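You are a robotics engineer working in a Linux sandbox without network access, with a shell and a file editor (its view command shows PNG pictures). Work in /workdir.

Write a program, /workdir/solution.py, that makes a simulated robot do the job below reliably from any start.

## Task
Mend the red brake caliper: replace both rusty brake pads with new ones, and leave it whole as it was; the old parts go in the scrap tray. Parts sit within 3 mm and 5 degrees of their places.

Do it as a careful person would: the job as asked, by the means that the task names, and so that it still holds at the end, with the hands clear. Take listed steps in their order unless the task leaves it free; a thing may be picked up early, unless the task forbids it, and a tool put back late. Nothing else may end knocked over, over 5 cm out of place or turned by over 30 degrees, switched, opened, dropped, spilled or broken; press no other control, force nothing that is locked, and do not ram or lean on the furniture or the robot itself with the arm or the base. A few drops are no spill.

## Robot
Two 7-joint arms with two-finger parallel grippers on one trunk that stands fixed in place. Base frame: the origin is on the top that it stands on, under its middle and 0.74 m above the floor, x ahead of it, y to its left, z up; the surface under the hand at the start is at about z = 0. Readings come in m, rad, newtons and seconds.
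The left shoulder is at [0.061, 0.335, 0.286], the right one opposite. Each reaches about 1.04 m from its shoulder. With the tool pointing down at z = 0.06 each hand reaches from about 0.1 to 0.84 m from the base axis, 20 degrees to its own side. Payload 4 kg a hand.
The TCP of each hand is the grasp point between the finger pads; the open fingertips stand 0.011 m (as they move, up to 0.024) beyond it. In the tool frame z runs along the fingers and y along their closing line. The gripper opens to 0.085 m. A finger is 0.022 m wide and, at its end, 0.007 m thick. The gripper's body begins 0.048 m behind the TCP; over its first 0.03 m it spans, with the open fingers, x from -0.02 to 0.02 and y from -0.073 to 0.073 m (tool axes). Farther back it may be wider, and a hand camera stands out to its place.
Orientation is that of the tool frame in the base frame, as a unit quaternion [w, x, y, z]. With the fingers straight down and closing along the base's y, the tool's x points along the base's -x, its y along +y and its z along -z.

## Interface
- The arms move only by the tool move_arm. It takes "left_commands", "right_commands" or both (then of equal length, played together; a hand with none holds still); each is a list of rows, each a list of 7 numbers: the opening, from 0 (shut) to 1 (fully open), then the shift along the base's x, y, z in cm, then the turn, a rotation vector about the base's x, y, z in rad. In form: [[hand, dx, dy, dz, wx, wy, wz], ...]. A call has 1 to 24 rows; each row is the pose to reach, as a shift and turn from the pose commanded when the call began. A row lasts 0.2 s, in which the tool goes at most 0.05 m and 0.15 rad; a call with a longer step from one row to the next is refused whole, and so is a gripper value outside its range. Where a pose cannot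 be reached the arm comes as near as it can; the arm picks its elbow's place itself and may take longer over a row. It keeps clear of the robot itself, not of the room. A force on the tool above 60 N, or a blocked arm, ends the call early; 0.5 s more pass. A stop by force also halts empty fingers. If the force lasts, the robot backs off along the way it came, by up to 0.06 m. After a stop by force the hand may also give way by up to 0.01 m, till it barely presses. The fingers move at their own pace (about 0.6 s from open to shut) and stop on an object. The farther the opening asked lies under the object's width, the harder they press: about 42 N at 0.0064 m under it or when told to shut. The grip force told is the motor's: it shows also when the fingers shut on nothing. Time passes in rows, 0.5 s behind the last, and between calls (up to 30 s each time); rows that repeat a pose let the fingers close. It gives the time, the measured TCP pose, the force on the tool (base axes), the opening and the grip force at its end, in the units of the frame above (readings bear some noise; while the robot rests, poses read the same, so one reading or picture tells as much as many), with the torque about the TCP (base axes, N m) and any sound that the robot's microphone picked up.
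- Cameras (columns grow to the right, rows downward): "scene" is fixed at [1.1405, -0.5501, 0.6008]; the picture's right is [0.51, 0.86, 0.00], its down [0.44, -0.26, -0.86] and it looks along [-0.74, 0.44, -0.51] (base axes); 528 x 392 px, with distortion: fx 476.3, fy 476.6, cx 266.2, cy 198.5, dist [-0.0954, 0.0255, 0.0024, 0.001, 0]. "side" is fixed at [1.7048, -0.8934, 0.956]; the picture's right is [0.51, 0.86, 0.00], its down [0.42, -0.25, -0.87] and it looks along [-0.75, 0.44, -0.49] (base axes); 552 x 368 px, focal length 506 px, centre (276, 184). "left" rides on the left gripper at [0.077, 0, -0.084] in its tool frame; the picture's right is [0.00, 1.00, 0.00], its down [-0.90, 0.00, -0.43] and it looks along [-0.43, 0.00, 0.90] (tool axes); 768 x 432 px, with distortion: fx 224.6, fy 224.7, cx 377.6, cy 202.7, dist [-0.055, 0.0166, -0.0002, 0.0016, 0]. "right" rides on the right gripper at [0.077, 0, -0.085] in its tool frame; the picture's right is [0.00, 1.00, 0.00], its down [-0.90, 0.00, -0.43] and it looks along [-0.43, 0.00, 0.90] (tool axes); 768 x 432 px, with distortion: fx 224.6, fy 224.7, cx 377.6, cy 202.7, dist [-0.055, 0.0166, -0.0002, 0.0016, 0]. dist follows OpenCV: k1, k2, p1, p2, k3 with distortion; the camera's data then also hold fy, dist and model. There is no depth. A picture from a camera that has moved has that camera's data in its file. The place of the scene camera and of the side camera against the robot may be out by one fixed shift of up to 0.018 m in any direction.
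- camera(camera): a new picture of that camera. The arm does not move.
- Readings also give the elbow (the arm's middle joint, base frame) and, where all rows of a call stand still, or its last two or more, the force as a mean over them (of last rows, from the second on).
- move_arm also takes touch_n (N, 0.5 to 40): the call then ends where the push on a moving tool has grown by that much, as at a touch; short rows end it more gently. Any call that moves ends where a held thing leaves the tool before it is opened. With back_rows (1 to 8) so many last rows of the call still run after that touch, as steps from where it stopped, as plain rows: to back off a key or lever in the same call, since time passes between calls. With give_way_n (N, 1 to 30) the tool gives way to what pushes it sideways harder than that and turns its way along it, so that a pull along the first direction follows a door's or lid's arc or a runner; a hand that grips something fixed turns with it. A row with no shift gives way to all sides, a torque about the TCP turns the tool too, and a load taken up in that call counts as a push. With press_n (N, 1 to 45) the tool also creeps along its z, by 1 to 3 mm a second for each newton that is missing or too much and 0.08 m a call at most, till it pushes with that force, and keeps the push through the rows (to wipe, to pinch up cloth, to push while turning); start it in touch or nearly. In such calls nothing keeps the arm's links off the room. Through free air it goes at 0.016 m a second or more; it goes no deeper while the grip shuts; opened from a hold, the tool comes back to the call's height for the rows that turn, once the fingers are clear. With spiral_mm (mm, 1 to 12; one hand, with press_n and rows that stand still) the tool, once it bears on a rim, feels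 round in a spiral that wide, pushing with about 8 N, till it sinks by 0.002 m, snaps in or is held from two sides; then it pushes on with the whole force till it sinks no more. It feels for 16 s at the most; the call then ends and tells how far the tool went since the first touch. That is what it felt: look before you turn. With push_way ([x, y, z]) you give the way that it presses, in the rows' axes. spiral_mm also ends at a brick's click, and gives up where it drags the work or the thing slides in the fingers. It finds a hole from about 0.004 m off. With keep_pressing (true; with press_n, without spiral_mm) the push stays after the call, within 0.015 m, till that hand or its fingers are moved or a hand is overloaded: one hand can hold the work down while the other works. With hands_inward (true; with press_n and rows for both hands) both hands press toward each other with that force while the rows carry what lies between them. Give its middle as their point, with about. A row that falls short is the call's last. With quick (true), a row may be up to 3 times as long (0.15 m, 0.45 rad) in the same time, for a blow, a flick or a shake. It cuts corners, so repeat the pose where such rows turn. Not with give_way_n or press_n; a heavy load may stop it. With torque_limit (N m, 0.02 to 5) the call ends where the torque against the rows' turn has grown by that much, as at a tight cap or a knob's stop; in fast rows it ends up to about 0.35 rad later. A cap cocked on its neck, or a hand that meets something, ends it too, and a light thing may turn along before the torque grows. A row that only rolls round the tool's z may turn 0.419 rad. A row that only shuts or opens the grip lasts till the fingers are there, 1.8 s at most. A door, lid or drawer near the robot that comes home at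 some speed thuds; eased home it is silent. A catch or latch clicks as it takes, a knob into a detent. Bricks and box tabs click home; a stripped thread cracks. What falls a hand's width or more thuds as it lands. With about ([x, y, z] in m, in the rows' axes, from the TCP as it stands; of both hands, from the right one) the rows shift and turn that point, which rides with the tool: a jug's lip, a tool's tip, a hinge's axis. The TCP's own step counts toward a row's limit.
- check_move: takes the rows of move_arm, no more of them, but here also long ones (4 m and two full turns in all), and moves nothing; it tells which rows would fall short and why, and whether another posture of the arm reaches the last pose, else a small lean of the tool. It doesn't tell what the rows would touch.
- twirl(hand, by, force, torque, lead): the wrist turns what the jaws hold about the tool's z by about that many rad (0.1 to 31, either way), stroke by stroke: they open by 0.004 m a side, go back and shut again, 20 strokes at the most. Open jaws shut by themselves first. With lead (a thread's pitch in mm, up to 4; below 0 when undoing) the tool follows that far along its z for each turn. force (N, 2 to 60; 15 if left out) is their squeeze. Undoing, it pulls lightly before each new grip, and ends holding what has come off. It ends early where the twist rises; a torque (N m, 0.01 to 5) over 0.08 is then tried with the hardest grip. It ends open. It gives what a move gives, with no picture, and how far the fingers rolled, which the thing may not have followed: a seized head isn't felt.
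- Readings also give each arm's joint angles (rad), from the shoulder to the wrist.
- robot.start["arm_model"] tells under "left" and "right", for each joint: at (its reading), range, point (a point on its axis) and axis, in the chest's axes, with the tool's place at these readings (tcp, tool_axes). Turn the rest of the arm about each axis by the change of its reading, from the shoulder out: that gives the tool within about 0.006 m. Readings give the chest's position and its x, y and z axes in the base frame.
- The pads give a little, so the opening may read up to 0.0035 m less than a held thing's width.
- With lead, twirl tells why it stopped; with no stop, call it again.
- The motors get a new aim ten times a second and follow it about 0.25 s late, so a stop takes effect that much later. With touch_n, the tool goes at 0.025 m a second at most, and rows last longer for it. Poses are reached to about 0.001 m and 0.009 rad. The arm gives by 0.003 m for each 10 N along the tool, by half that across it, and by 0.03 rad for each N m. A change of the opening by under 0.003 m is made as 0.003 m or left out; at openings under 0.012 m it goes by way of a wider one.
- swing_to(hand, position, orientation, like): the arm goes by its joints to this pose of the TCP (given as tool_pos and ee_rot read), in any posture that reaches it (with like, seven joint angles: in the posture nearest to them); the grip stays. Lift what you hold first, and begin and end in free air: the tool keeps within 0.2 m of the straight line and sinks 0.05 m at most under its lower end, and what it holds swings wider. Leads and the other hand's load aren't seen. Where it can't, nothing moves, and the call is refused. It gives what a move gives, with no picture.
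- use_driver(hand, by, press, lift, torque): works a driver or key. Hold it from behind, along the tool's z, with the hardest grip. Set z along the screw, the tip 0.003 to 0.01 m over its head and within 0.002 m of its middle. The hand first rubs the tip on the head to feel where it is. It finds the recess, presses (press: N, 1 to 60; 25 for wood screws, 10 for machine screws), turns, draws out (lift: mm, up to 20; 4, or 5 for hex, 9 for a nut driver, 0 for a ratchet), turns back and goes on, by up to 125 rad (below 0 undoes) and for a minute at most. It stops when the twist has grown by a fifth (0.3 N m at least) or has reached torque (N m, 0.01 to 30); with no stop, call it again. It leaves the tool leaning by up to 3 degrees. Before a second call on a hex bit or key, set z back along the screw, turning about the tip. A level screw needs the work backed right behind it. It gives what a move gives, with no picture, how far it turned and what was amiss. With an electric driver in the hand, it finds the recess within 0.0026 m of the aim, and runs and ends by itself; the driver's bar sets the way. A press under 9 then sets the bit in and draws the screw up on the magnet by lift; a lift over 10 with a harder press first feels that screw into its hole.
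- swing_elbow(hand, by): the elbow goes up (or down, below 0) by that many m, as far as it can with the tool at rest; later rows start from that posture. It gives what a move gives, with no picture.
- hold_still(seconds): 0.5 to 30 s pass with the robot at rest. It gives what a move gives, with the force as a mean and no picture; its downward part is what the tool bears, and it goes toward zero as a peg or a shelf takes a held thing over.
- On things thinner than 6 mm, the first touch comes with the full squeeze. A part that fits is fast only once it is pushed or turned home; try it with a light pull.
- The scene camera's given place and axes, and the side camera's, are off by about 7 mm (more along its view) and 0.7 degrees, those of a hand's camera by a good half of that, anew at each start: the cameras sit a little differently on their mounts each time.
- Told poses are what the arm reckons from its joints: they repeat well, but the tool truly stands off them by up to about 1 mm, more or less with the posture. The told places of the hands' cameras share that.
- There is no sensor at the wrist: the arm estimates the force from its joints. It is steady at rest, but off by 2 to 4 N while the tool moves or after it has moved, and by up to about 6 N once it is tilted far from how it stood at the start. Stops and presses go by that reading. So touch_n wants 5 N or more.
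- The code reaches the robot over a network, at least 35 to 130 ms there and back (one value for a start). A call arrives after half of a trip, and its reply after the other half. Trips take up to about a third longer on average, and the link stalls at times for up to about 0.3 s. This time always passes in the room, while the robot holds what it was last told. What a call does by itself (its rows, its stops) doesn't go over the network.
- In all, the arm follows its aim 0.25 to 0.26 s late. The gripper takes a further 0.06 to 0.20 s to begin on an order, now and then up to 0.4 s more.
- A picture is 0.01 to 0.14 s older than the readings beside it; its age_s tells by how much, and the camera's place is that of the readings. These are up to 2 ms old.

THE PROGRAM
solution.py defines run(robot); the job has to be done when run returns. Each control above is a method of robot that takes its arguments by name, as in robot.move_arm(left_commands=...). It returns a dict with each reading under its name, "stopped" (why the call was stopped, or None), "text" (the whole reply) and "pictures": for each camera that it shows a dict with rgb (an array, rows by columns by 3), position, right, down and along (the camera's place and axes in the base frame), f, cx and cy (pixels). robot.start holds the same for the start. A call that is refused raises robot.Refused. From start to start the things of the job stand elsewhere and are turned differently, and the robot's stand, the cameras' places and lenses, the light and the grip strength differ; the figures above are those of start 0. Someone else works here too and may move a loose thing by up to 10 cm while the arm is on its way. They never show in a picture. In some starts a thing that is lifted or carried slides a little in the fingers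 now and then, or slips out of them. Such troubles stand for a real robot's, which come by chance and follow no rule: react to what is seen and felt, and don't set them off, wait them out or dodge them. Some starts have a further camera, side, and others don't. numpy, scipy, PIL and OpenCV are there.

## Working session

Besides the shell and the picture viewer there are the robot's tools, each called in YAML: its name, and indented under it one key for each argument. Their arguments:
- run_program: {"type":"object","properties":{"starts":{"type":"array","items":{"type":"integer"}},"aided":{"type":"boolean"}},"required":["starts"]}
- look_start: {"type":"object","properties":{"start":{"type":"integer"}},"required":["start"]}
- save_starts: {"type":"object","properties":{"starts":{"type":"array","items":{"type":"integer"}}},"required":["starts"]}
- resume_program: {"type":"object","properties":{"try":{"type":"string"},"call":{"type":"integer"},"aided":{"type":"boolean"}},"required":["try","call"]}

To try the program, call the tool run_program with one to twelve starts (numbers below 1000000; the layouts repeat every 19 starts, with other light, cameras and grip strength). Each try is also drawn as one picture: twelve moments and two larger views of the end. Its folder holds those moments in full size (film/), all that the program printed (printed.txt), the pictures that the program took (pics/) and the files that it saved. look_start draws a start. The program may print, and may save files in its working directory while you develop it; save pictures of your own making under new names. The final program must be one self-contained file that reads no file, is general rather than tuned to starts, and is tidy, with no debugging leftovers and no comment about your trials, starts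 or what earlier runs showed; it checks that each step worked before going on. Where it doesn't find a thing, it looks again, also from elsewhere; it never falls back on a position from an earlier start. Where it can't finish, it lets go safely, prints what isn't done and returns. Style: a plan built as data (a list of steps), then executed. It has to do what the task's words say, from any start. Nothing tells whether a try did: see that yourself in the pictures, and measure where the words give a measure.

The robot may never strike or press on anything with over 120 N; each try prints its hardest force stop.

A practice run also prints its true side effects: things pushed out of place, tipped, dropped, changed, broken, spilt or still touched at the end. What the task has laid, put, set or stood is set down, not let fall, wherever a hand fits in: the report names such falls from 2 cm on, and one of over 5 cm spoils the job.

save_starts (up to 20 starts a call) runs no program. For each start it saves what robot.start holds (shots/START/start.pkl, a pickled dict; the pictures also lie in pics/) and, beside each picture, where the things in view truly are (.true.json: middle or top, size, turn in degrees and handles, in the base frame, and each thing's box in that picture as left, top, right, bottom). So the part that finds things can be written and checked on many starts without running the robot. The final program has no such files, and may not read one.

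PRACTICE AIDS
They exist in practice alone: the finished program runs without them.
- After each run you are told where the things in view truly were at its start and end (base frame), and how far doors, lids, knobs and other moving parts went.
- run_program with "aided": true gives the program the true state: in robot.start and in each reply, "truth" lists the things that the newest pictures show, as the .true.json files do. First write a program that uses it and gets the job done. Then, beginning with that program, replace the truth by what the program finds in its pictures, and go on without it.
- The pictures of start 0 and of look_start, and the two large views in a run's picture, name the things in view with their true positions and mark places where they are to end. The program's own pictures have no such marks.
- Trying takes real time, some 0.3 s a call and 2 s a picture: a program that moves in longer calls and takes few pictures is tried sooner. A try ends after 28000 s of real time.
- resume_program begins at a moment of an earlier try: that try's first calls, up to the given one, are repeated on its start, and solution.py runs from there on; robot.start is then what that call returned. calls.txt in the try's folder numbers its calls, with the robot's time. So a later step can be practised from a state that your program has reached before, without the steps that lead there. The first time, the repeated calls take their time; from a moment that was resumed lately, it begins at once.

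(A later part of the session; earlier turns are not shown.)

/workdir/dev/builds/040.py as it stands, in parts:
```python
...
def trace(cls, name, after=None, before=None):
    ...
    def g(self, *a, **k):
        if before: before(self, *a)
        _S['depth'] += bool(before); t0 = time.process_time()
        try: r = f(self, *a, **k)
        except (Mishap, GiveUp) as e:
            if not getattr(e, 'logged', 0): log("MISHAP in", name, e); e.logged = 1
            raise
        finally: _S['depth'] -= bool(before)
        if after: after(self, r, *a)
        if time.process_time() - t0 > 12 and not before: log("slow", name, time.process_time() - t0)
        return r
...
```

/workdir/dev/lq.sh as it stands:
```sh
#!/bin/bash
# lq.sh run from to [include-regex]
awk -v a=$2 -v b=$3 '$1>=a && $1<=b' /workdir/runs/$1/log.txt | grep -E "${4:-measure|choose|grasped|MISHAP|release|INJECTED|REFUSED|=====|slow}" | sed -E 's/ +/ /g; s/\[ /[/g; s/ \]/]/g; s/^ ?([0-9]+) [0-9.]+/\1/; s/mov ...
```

run_program:
  starts: [201,203,206,207,209,211,212,213,215,216,224,229]
  aided: true

```text
start 201: the program ran to its end; ended at 1166 s after 596 calls; force stops 0; side effects: none; picture: runs/040_start201/film.png
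truly, at the start (base frame, m): new brake pad middle [0.198, -0.155, 0.036], turned 0.0 degrees; new brake pad middle [0.262, -0.155, 0.036], turned 0.0 degrees; cross spring middle [0.47, -0.135, 0.095], turned 0.0 degrees; pad pin middle [0.472, -0.162, 0.096], turned -92.0 degrees; pad pin middle [0.472, -0.108, 0.096], turned -92.0 degrees; pin clip middle [0.429, -0.135, 0.106], turned 0.0 degrees; rusty brake pad middle [0.448, -0.135, 0.072], turned 0.0 degrees; rusty brake pad middle [0.492, -0.135, 0.072], turned 180.0 degrees; scrap top [0.748, -0.128, 0.004], turned -6.0 degrees; leaflet middle [0.352, 0.15, 0.133], turned 12.0 degrees
truly, at the end (base frame, m): new brake pad middle [0.489, -0.135, 0.072], turned -180.0 degrees; new brake pad middle [0.452, -0.136, 0.072], turned 0.0 degrees; cross spring middle [0.47, -0.135, 0.095], turned 1.0 degrees; pad pin middle [0.471, -0.162, 0.096], turned -88.0 degrees; pad pin middle [0.471, -0.108, 0.096], turned 89.0 degrees; pin clip middle [0.429, -0.135, 0.106], turned 0.0 degrees; rusty brake pad middle [0.793, -0.145, 0.008], turned 165.0 degrees; rusty brake pad middle [0.719, -0.12, 0.008], turned 73.0 degrees; scrap top [0.748, -0.128, 0.004], turned -6.0 degrees; leaflet middle [0.352, 0.15, 0.133], turned 12.0 degrees
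Both pads are replaced and the caliper is whole again.

start 203: the program ran to its end; ended at 1320 s after 731 calls; force stops 0; side effects: none; picture: runs/040_start203/film.png
truly, at the start (base frame, m): new brake pad middle [0.198, -0.155, 0.036], turned 0.0 degrees; new brake pad middle [0.262, -0.155, 0.036], turned 0.0 degrees; cross spring middle [0.47, -0.135, 0.095], turned 0.0 degrees; pad pin middle [0.472, -0.162, 0.096], turned -92.0 degrees; pad pin middle [0.472, -0.108, 0.096], turned -92.0 degrees; pin clip middle [0.429, -0.135, 0.106], turned 0.0 degrees; rusty brake pad middle [0.448, -0.135, 0.072], turned 0.0 degrees; rusty brake pad middle [0.492, -0.135, 0.072], turned 180.0 degrees; scrap top [0.738, -0.131, 0.004], turned -14.0 degrees; leaflet middle [0.474, 0.101, 0.133], turned 1.0 degrees; scrap tray middle [0.738, -0.131, 0.015], turned -14.0 degrees
truly, at the end (base frame, m): new brake pad middle [0.489, -0.135, 0.072], turned 180.0 degrees; new brake pad middle [0.451, -0.136, 0.072], turned 0.0 degrees; cross spring middle [0.47, -0.135, 0.095], turned 0.0 degrees; pad pin middle [0.471, -0.162, 0.096], turned -89.0 degrees; pad pin middle [0.472, -0.108, 0.096], turned 91.0 degrees; pin clip middle [0.429, -0.135, 0.106], turned 0.0 degrees; rusty brake pad middle [0.71, -0.112, 0.008], turned -6.0 degrees; rusty brake pad middle [0.771, -0.143, 0.008], turned -22.0 degrees; scrap top [0.738, -0.131, 0.004], turned -14.0 degrees; leaflet middle [0.474, 0.101, 0.133], turned 1.0 degrees
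Both pads are replaced and the caliper is whole again.

start 206: the program ran to its end; ended at 2111 s after 1061 calls; force stops 0; side effects: none; picture: runs/040_start206/film.png
truly, at the start (base frame, m): new brake pad middle [0.802, 0.155, 0.036], turned 180.0 degrees; new brake pad middle [0.738, 0.155, 0.036], turned 180.0 degrees; cross spring middle [0.53, 0.135, 0.095], turned 180.0 degrees; pad pin middle [0.528, 0.162, 0.096], turned 88.0 degrees; pad pin middle [0.528, 0.108, 0.096], turned 88.0 degrees; pin clip middle [0.571, 0.135, 0.106], turned 180.0 degrees; rusty brake pad middle [0.552, 0.135, 0.072], turned 180.0 degrees; rusty brake pad middle [0.508, 0.135, 0.072], turned 0.0 degrees; scrap top [0.308, 0.218, 0.004], turned -164.0 degrees; leaflet middle [0.453, -0.174, 0.133], turned -168.0 degrees; scrap tray middle [0.308, 0.218, 0.015], turned -164.0 degrees
truly, at the end (base frame, m): new brake pad middle [0.549, 0.135, 0.072], turned -180.0 degrees; new brake pad middle [0.512, 0.135, 0.072], turned 0.0 degrees; cross spring middle [0.53, 0.135, 0.095], turned 179.0 degrees; pad pin middle [0.528, 0.162, 0.096], turned -90.0 degrees; pad pin middle [0.528, 0.108, 0.096], turned -92.0 degrees; pin clip middle [0.571, 0.135, 0.106], turned 180.0 degrees; rusty brake pad middle [0.265, 0.189, 0.008], turned 28.0 degrees; rusty brake pad middle [0.335, 0.231, 0.008], turned 30.0 degrees; scrap top [0.307, 0.217, 0.004], turned -164.0 degrees; scrap tray middle [0.307, 0.217, 0.015], turned -164.0 degrees; leaflet middle [0.453, -0.174, 0.133], turned -168.0 degrees
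Both pads are replaced and the caliper is whole again.

start 207: the program ran to its end; ended at 1865 s after 963 calls; force stops 0; side effects: none; picture: runs/040_start207/film.png
truly, at the start (base frame, m): new brake pad middle [0.198, -0.155, 0.036], turned 0.0 degrees; new brake pad middle [0.262, -0.155, 0.036], turned 0.0 degrees; cross spring middle [0.47, -0.135, 0.095], turned 0.0 degrees; pad pin middle [0.472, -0.162, 0.096], turned -92.0 degrees; pad pin middle [0.472, -0.108, 0.096], turned -92.0 degrees; pin clip middle [0.429, -0.135, 0.106], turned 0.0 degrees; rusty brake pad middle [0.448, -0.135, 0.072], turned 0.0 degrees; rusty brake pad middle [0.492, -0.135, 0.072], turned 180.0 degrees; scrap top [0.685, -0.245, 0.004], turned -10.0 degrees; leaflet middle [0.566, 0.148, 0.133], turned 16.0 degrees; scrap tray middle [0.685, -0.245, 0.015], turned -10.0 degrees
truly, at the end (base frame, m): new brake pad middle [0.489, -0.135, 0.072], turned -180.0 degrees; new brake pad middle [0.451, -0.135, 0.072], turned 0.0 degrees; cross spring middle [0.47, -0.135, 0.095], turned 0.0 degrees; pad pin middle [0.471, -0.162, 0.096], turned -90.0 degrees; pad pin middle [0.471, -0.108, 0.096], turned 90.0 degrees; pin clip middle [0.429, -0.135, 0.106], turned 0.0 degrees; rusty brake pad middle [0.639, -0.256, 0.008], turned 53.0 degrees; rusty brake pad middle [0.719, -0.255, 0.008], turned 46.0 degrees; scrap top [0.686, -0.251, 0.004], turned -8.0 degrees; leaflet middle [0.564, 0.152, 0.133], turned 17.0 degrees; scrap tray middle [0.686, -0.251, 0.015], turned -8.0 degrees
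Both pads are replaced and the caliper is whole again.

start 209: the program ran to its end; ended at 1678 s after 841 calls; force stops 0; side effects: none; picture: runs/040_start209/film.png
truly, at the start (base frame, m): new brake pad middle [0.198, -0.155, 0.036], turned 0.0 degrees; new brake pad middle [0.262, -0.155, 0.036], turned 0.0 degrees; cross spring middle [0.47, -0.135, 0.095], turned 0.0 degrees; pad pin middle [0.472, -0.162, 0.096], turned -92.0 degrees; pad pin middle [0.472, -0.108, 0.096], turned -92.0 degrees; pin clip middle [0.429, -0.135, 0.106], turned 0.0 degrees; rusty brake pad middle [0.448, -0.135, 0.072], turned 0.0 degrees; rusty brake pad middle [0.492, -0.135, 0.072], turned 180.0 degrees; scrap top [0.729, -0.093, 0.004], turned -26.0 degrees; leaflet middle [0.569, 0.152, 0.133], turned -4.0 degrees
truly, at the end (base frame, m): new brake pad middle [0.488, -0.134, 0.072], turned 180.0 degrees; new brake pad middle [0.451, -0.134, 0.072], turned 0.0 degrees; cross spring middle [0.47, -0.135, 0.095], turned 0.0 degrees; pad pin middle [0.472, -0.162, 0.096], turned -90.0 degrees; pad pin middle [0.472, -0.108, 0.096], turned 91.0 degrees; pin clip middle [0.429, -0.135, 0.106], turned -179.0 degrees; rusty brake pad middle [0.69, -0.088, 0.008], turned -23.0 degrees; rusty brake pad middle [0.762, -0.098, 0.008], turned 65.0 degrees; scrap top [0.729, -0.093, 0.004], turned -26.0 degrees; leaflet middle [0.569, 0.152, 0.133], turned -4.0 degrees
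Both pads are replaced and the caliper is whole again.

start 211: the program ran to its end; ended at 2164 s after 947 calls; force stops 0; side effects: none; picture: runs/040_start211/film.png
truly, at the start (base frame, m): new brake pad middle [0.198, -0.155, 0.036], turned 0.0 degrees; new brake pad middle [0.262, -0.155, 0.036], turned 0.0 degrees; cross spring middle [0.47, -0.135, 0.095], turned 0.0 degrees; pad pin middle [0.472, -0.162, 0.096], turned -92.0 degrees; pad pin middle [0.472, -0.108, 0.096], turned -92.0 degrees; pin clip middle [0.429, -0.135, 0.106], turned 0.0 degrees; rusty brake pad middle [0.448, -0.135, 0.072], turned 0.0 degrees; rusty brake pad middle [0.492, -0.135, 0.072], turned 180.0 degrees; scrap top [0.692, -0.103, 0.004], turned 31.0 degrees; leaflet middle [0.515, 0.154, 0.133], turned -9.0 degrees; scrap tray middle [0.692, -0.103, 0.015], turned 31.0 degrees
truly, at the end (base frame, m): new brake pad middle [0.488, -0.135, 0.072], turned 180.0 degrees; new brake pad middle [0.451, -0.135, 0.072], turned -1.0 degrees; cross spring middle [0.471, -0.134, 0.095], turned -1.0 degrees; pad pin middle [0.472, -0.162, 0.096], turned -91.0 degrees; pad pin middle [0.34, -0.061, 0.004], turned -172.0 degrees; pin clip middle [0.762, -0.239, 0.003], turned -166.0 degrees; rusty brake pad middle [0.727, -0.068, 0.008], turned 59.0 degrees; rusty brake pad middle [0.67, -0.116, 0.008], turned 17.0 degrees; scrap top [0.692, -0.103, 0.004], turned 31.0 degrees; leaflet middle [0.516, 0.155, 0.133], turned -9.0 degrees; scrap tray middle [0.692, -0.103, 0.015], turned 31.0 degrees
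Stopped, because the fingers missed the first pin. Not done: push the first pin home; push the second pin home; snap the clip on.

start 212: the program ran to its end; ended at 1849 s after 1014 calls; force stops 0; side effects: none; picture: runs/040_start212/film.png
truly, at the start (base frame, m): new brake pad middle [0.198, -0.155, 0.036], turned 0.0 degrees; new brake pad middle [0.262, -0.155, 0.036], turned 0.0 degrees; cross spring middle [0.47, -0.135, 0.095], turned 0.0 degrees; pad pin middle [0.472, -0.162, 0.096], turned -92.0 degrees; pad pin middle [0.472, -0.108, 0.096], turned -92.0 degrees; pin clip middle [0.429, -0.135, 0.106], turned 0.0 degrees; rusty brake pad middle [0.448, -0.135, 0.072], turned 0.0 degrees; rusty brake pad middle [0.492, -0.135, 0.072], turned 180.0 degrees; scrap top [0.68, -0.135, 0.004], turned -20.0 degrees; leaflet middle [0.415, 0.112, 0.133], turned -11.0 degrees; scrap tray middle [0.68, -0.135, 0.015], turned -20.0 degrees
truly, at the end (base frame, m): new brake pad middle [0.488, -0.135, 0.072], turned -180.0 degrees; new brake pad middle [0.451, -0.135, 0.072], turned 0.0 degrees; cross spring middle [0.469, -0.135, 0.095], turned 0.0 degrees; pad pin middle [0.471, -0.162, 0.096], turned 90.0 degrees; pad pin middle [0.473, -0.108, 0.096], turned -89.0 degrees; pin clip middle [0.429, -0.135, 0.106], turned 0.0 degrees; rusty brake pad middle [0.645, -0.133, 0.012], turned -16.0 degrees; rusty brake pad middle [0.714, -0.131, 0.008], turned 79.0 degrees; scrap top [0.68, -0.135, 0.004], turned -20.0 degrees; leaflet middle [0.415, 0.112, 0.133], turned -11.0 degrees; scrap tray middle [0.68, -0.135, 0.015], turned -20.0 degrees
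Both pads are replaced and the caliper is whole again.

start 213: the program ran to its end; ended at 1565 s after 784 calls; force stops 0; side effects: none; picture: runs/040_start213/film.png
truly, at the start (base frame, m): new brake pad middle [0.198, -0.155, 0.036], turned 0.0 degrees; new brake pad middle [0.262, -0.155, 0.036], turned 0.0 degrees; cross spring middle [0.47, -0.135, 0.095], turned 0.0 degrees; pad pin middle [0.472, -0.162, 0.096], turned -92.0 degrees; pad pin middle [0.472, -0.108, 0.096], turned -92.0 degrees; pin clip middle [0.429, -0.135, 0.106], turned 0.0 degrees; rusty brake pad middle [0.448, -0.135, 0.072], turned 0.0 degrees; rusty brake pad middle [0.492, -0.135, 0.072], turned 180.0 degrees; scrap top [0.699, -0.152, 0.004], turned 28.0 degrees; leaflet middle [0.419, 0.154, 0.133], turned 17.0 degrees; scrap tray middle [0.699, -0.152, 0.015], turned 28.0 degrees
truly, at the end (base frame, m): new brake pad middle [0.489, -0.135, 0.072], turned 180.0 degrees; new brake pad middle [0.452, -0.136, 0.072], turned 0.0 degrees; cross spring middle [0.47, -0.135, 0.095], turned 1.0 degrees; pad pin middle [0.471, -0.162, 0.096], turned -90.0 degrees; pad pin middle [0.473, -0.108, 0.096], turned -90.0 degrees; pin clip middle [0.429, -0.135, 0.106], turned 0.0 degrees; rusty brake pad middle [0.674, -0.182, 0.008], turned 145.0 degrees; rusty brake pad middle [0.734, -0.134, 0.008], turned 22.0 degrees; scrap top [0.699, -0.152, 0.004], turned 28.0 degrees; leaflet middle [0.419, 0.154, 0.133], turned 17.0 degrees; scrap tray middle [0.699, -0.152, 0.015], turned 28.0 degrees
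Both pads are replaced and the caliper is whole again.

start 215: the program ran to its end; ended at 1565 s after 832 calls; force stops 0; side effects: none; picture: runs/040_start215/film.png
truly, at the start (base frame, m): new brake pad middle [0.802, 0.155, 0.036], turned 180.0 degrees; new brake pad middle [0.738, 0.155, 0.036], turned 180.0 degrees; cross spring middle [0.53, 0.135, 0.095], turned 180.0 degrees; pad pin middle [0.528, 0.162, 0.096], turned 88.0 degrees; pad pin middle [0.528, 0.108, 0.096], turned 88.0 degrees; pin clip middle [0.571, 0.135, 0.106], turned 180.0 degrees; rusty brake pad middle [0.552, 0.135, 0.072], turned 180.0 degrees; rusty brake pad middle [0.508, 0.135, 0.072], turned 0.0 degrees; scrap top [0.256, 0.244, 0.004], turned -162.0 degrees; leaflet middle [0.57, -0.138, 0.133], turned -169.0 degrees; scrap tray middle [0.256, 0.244, 0.015], turned -162.0 degrees
truly, at the end (base frame, m): new brake pad middle [0.549, 0.135, 0.072], turned -180.0 degrees; new brake pad middle [0.512, 0.135, 0.072], turned 0.0 degrees; cross spring middle [0.53, 0.135, 0.095], turned -180.0 degrees; pad pin middle [0.528, 0.162, 0.096], turned -92.0 degrees; pad pin middle [0.528, 0.108, 0.096], turned 90.0 degrees; pin clip middle [0.571, 0.135, 0.106], turned 180.0 degrees; rusty brake pad middle [0.215, 0.217, 0.008], turned -36.0 degrees; rusty brake pad middle [0.276, 0.276, 0.008], turned -32.0 degrees; scrap top [0.255, 0.244, 0.004], turned -162.0 degrees; scrap tray middle [0.255, 0.244, 0.015], turned -162.0 degrees; leaflet middle [0.57, -0.138, 0.133], turned -169.0 degrees
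Both pads are replaced and the caliper is whole again.

start 216: the program ran to its end; ended at 1739 s after 904 calls; force stops 0; side effects: none; picture: runs/040_start216/film.png
truly, at the start (base frame, m): new brake pad middle [0.198, -0.155, 0.036], turned 0.0 degrees; new brake pad middle [0.262, -0.155, 0.036], turned 0.0 degrees; cross spring middle [0.47, -0.135, 0.095], turned 0.0 degrees; pad pin middle [0.472, -0.162, 0.096], turned -92.0 degrees; pad pin middle [0.472, -0.108, 0.096], turned -92.0 degrees; pin clip middle [0.429, -0.135, 0.106], turned 0.0 degrees; rusty brake pad middle [0.448, -0.135, 0.072], turned 0.0 degrees; rusty brake pad middle [0.492, -0.135, 0.072], turned 180.0 degrees; scrap top [0.785, -0.157, 0.004], turned -2.0 degrees; leaflet middle [0.521, 0.155, 0.133], turned 6.0 degrees
truly, at the end (base frame, m): new brake pad middle [0.489, -0.135, 0.072], turned 180.0 degrees; new brake pad middle [0.451, -0.136, 0.072], turned 0.0 degrees; cross spring middle [0.47, -0.135, 0.095], turned 1.0 degrees; pad pin middle [0.473, -0.162, 0.096], turned 84.0 degrees; pad pin middle [0.472, -0.108, 0.096], turned -90.0 degrees; pin clip middle [0.429, -0.135, 0.106], turned 1.0 degrees; rusty brake pad middle [0.825, -0.173, 0.008], turned -177.0 degrees; rusty brake pad middle [0.754, -0.15, 0.008], turned 83.0 degrees; scrap top [0.784, -0.16, 0.004], turned -4.0 degrees; leaflet middle [0.521, 0.155, 0.133], turned 6.0 degrees
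Both pads are replaced and the caliper is whole again.

start 224: the program ran to its end; ended at 1559 s after 753 calls; force stops 0; side effects: none; picture: runs/040_start224/film.png
truly, at the start (base frame, m): new brake pad middle [0.145, 0.202, 0.036], turned -90.0 degrees; new brake pad middle [0.145, 0.138, 0.036], turned -90.0 degrees; cross spring middle [0.165, -0.07, 0.095], turned -90.0 degrees; pad pin middle [0.138, -0.072, 0.096], turned 178.0 degrees; pad pin middle [0.192, -0.072, 0.096], turned 178.0 degrees; pin clip middle [0.165, -0.029, 0.106], turned -90.0 degrees; rusty brake pad middle [0.165, -0.048, 0.072], turned -90.0 degrees; rusty brake pad middle [0.165, -0.092, 0.072], turned 90.0 degrees; scrap top [0.22, -0.335, 0.004], turned -69.0 degrees; leaflet middle [0.418, 0.055, 0.133], turned -69.0 degrees
truly, at the end (base frame, m): new brake pad middle [0.166, -0.051, 0.072], turned -90.0 degrees; new brake pad middle [0.165, -0.088, 0.072], turned 90.0 degrees; cross spring middle [0.165, -0.07, 0.095], turned -90.0 degrees; pad pin middle [0.138, -0.072, 0.096], turned 0.0 degrees; pad pin middle [0.192, -0.072, 0.096], turned 1.0 degrees; pin clip middle [0.165, -0.029, 0.106], turned -90.0 degrees; rusty brake pad middle [0.242, -0.362, 0.013], turned 114.0 degrees; rusty brake pad middle [0.196, -0.312, 0.008], turned 153.0 degrees; scrap top [0.22, -0.335, 0.004], turned -69.0 degrees; leaflet middle [0.418, 0.055, 0.133], turned -69.0 degrees
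Both pads are replaced and the caliper is whole again.

start 229: the program ran to its end; ended at 2088 s after 1086 calls; force stops 0; side effects: none; picture: runs/040_start229/film.png
truly, at the start (base frame, m): new brake pad middle [0.145, 0.202, 0.036], turned -90.0 degrees; new brake pad middle [0.145, 0.138, 0.036], turned -90.0 degrees; cross spring middle [0.165, -0.07, 0.095], turned -90.0 degrees; pad pin middle [0.138, -0.072, 0.096], turned 178.0 degrees; pad pin middle [0.192, -0.072, 0.096], turned 178.0 degrees; pin clip middle [0.165, -0.029, 0.106], turned -90.0 degrees; rusty brake pad middle [0.165, -0.048, 0.072], turned -90.0 degrees; rusty brake pad middle [0.165, -0.092, 0.072], turned 90.0 degrees; scrap top [0.224, -0.352, 0.004], turned -105.0 degrees; leaflet middle [0.43, 0.022, 0.133], turned -89.0 degrees; scrap tray middle [0.224, -0.352, 0.015], turned -105.0 degrees
truly, at the end (base frame, m): new brake pad middle [0.165, -0.051, 0.072], turned -90.0 degrees; new brake pad middle [0.165, -0.089, 0.072], turned 90.0 degrees; cross spring middle [0.164, -0.07, 0.095], turned -88.0 degrees; pad pin middle [0.138, -0.072, 0.096], turned 0.0 degrees; pad pin middle [0.192, -0.072, 0.096], turned 0.0 degrees; pin clip middle [0.165, -0.029, 0.106], turned -90.0 degrees; rusty brake pad middle [0.244, -0.317, 0.008], turned -104.0 degrees; rusty brake pad middle [0.208, -0.381, 0.008], turned 170.0 degrees; scrap top [0.224, -0.352, 0.004], turned -105.0 degrees; leaflet middle [0.43, 0.022, 0.133], turned -89.0 degrees
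Both pads are replaced and the caliper is whole again.
```

```bash
cd /workdir; for s in 201 203 206 207 209 211 212 213 215 216 224 229; do echo -n "## $s: "; W=95 dev/lq.sh 040_start$s 1 3000 'MISHAP|INJECTED|REFUSED|reach|limit|blocked' | awk '/DROP/{print; getline; getline_done=1; next} {print}' | sed -E 's/INJECTED //; s/MISHAP in/M/; s/ the / /g; s/ out of fingers//; s/ \[.*\]$//' | cut -c1-50 | uniq -f1 | head -12 | tr '\n' ';' | cut -c1-420; echo; done; W=140 dev/lq.sh 040_start211 1 3000 'measure|choose|grasped|MISHAP|release|INJECTED|=====|felt|twist|shove ' | awk '/push the pin/{n++} n>=1' | head -30
```

```text
## 201: 124 DROP pin;315 SLIDE new pad;

## 203: 603 SLIDE clip;671 M fit clip does not go in;

## 206: 36 SLIDE clip;38 DROP clip;105 M twist pin slipped;357 DROP old pad;465 DROP new pad;514 SLIDE new pad;649 M fit spring does not go in;850 SLIDE pin;851 DROP pin;979 M go clip slipped;

## 207: 227 DROP spring;317 DROP old pad;424 DROP new pad;513 M take new pad slipped;606 SLIDE spring;670 M fit spring does not go in;700 DROP spring;914 SLIDE clip;915 M go clip slipped;

## 209: 197 DROP spring;290 SLIDE old pad;321 M take new pad slipped;348 M go new pad slipped;395 SLIDE new pad;562 M fit spring does not go in;565 M go spring slipped;768 DROP clip;793 SLIDE clip;

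## 211: 143 DROP pin;213 M twist pin slipped;292 DROP pin;348 SLIDE spring;813 M grasp fingers missed pin;946 M perform fingers missed pin;

## 212: 418 DROP new pad;443 SLIDE new pad;549 DROP pin;715 M start pin does not go in;957 M fit clip does not go in;

## 213: 389 SLIDE new pad;423 DROP spring;485 DROP pin;688 DROP clip;733 ! [742 34 197] [0.7 -2.1 -1.2] right hand out ;

## 215: 11 ! [14 395 346] [-1.5 0.2 0.9] left hand out of ;12 ! [14 395 346] [-1.4 0. 1.] left hand out of re;219 M twist pin slipped;422 DROP new pad;496 SLIDE new pad;

## 216: 313 SLIDE spring;342 M take old pad slipped;405 DROP old pad;432 SLIDE old pad;445 ! [798 -167 222] [2.2 2.2 0.8] right hand out ;544 M take spring slipped;711 DROP pin;

## 224: 272 SLIDE old pad;380 SLIDE new pad;403 DROP new pad;514 M twist pin slipped;

## 229: 64 SLIDE clip;      2 119 M twist pin slipped;383 ! [170 -93 150] [-1.8 1.6 0.1] right hand out ;383 M grasp arm was stopped;385 ! [172 -90 159] [-1.6 0.4 -2.5] right hand out;386 ! [172 -90 158] [-1.3 -0.6 0.2] right hand out;645 M fit spring does not go in;717 SLIDE pin;

534 ===== push the pin home cpu 97 pics 78
538 measure pin True [457 46 4.4] ypr [7.1 -1.7 0.] err [-0.3 0.9 0.4] ty 96 tilt 88
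538 choose: none
538 choose grip [-1.7 -8.7 28] [1.8 2.7 -9.5] w 0 cost 1.23 goal [435 8. 4.6] tool z [1.7 3. -9.4]
552 measure pin True [459 45 4.4] ypr [5.5 -1.7 -0.] err [-0.3 1.9 0.4] ty 96 tilt 88
552 slow measure 13
552 choose: none
552 choose grip [-19 -5.9 27] [1.7 2.8 -9.5] w 0 cost 1.76 goal [437 7. 4.5] tool z [1.7 3. -9.4]
566 measure pin True [459 46 4.2] ypr [5.7 -1.7 -0.] err [-0.3 1.6 0.2] ty 96 tilt 88
566 slow measure 12
566 choose: none
566 choose grip [-19 -5.9 27] [1.7 2.8 -9.5] w 0 cost 1.76 goal [437 7.6 4.4] tool z [1.7 3. -9.4]
582 measure pin True [460 47 4.3] ypr [5.6 -1.7 0.] err [0.3 1.4 0.3] ty 96 tilt 88
582 slow measure 12
582 choose: none
582 choose grip [-19 -5.9 27] [1.7 2.8 -9.5] w 0 cost 1.76 goal [438 8.5 4.4] tool z [1.7 3. -9.4]
596 measure pin True [460 48 4.3] ypr [5.5 -1.7 -0.] err [-0.5 1.6 0.3] ty 96 tilt 88
596 choose: none
596 choose grip [-19 -5.9 27] [1.7 2.8 -9.5] w 0 cost 1.76 goal [438 9.6 4.5] tool z [1.7 3. -9.4]
610 measure pin True [460 47 4.4] ypr [4.6 -1.7 -0.] err [0.3 1.2 0.4] ty 96 tilt 88
610 choose: none
610 choose grip [-19 -6. 27] [1.7 2.8 -9.5] w 0 cost 1.76 goal [438 8.2 4.5] tool z [1.7 3. -9.4]
624 measure pin True [460 48 4.4] ypr [4.5 -1.7 -0.] err [0.5 1.2 0.4] ty 96 tilt 88
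624 choose: none
624 choose grip [-19 -6. 27] [1.7 2.8 -9.5] w 0 cost 1.76 goal [438 9.2 4.5] tool z [1.7 3. -9.4]
637 measure pin True [460 49 4.3] ypr [4.5 -1.7 0.] err [0.1 1.4 0.3] ty 96 tilt 88
637 choose: none
637 choose grip [-19 -6. 27] [1.7 2.8 -9.5] w 0 cost 1.76 goal [448 5.9 4.4] tool z [1.7 3. -9.4]
651 measure pin True [460 50 4.3] ypr [3.9 -1.7 0.] err [-0.1 1.1 0.3] ty 95 tilt 88
651 choose: none
```

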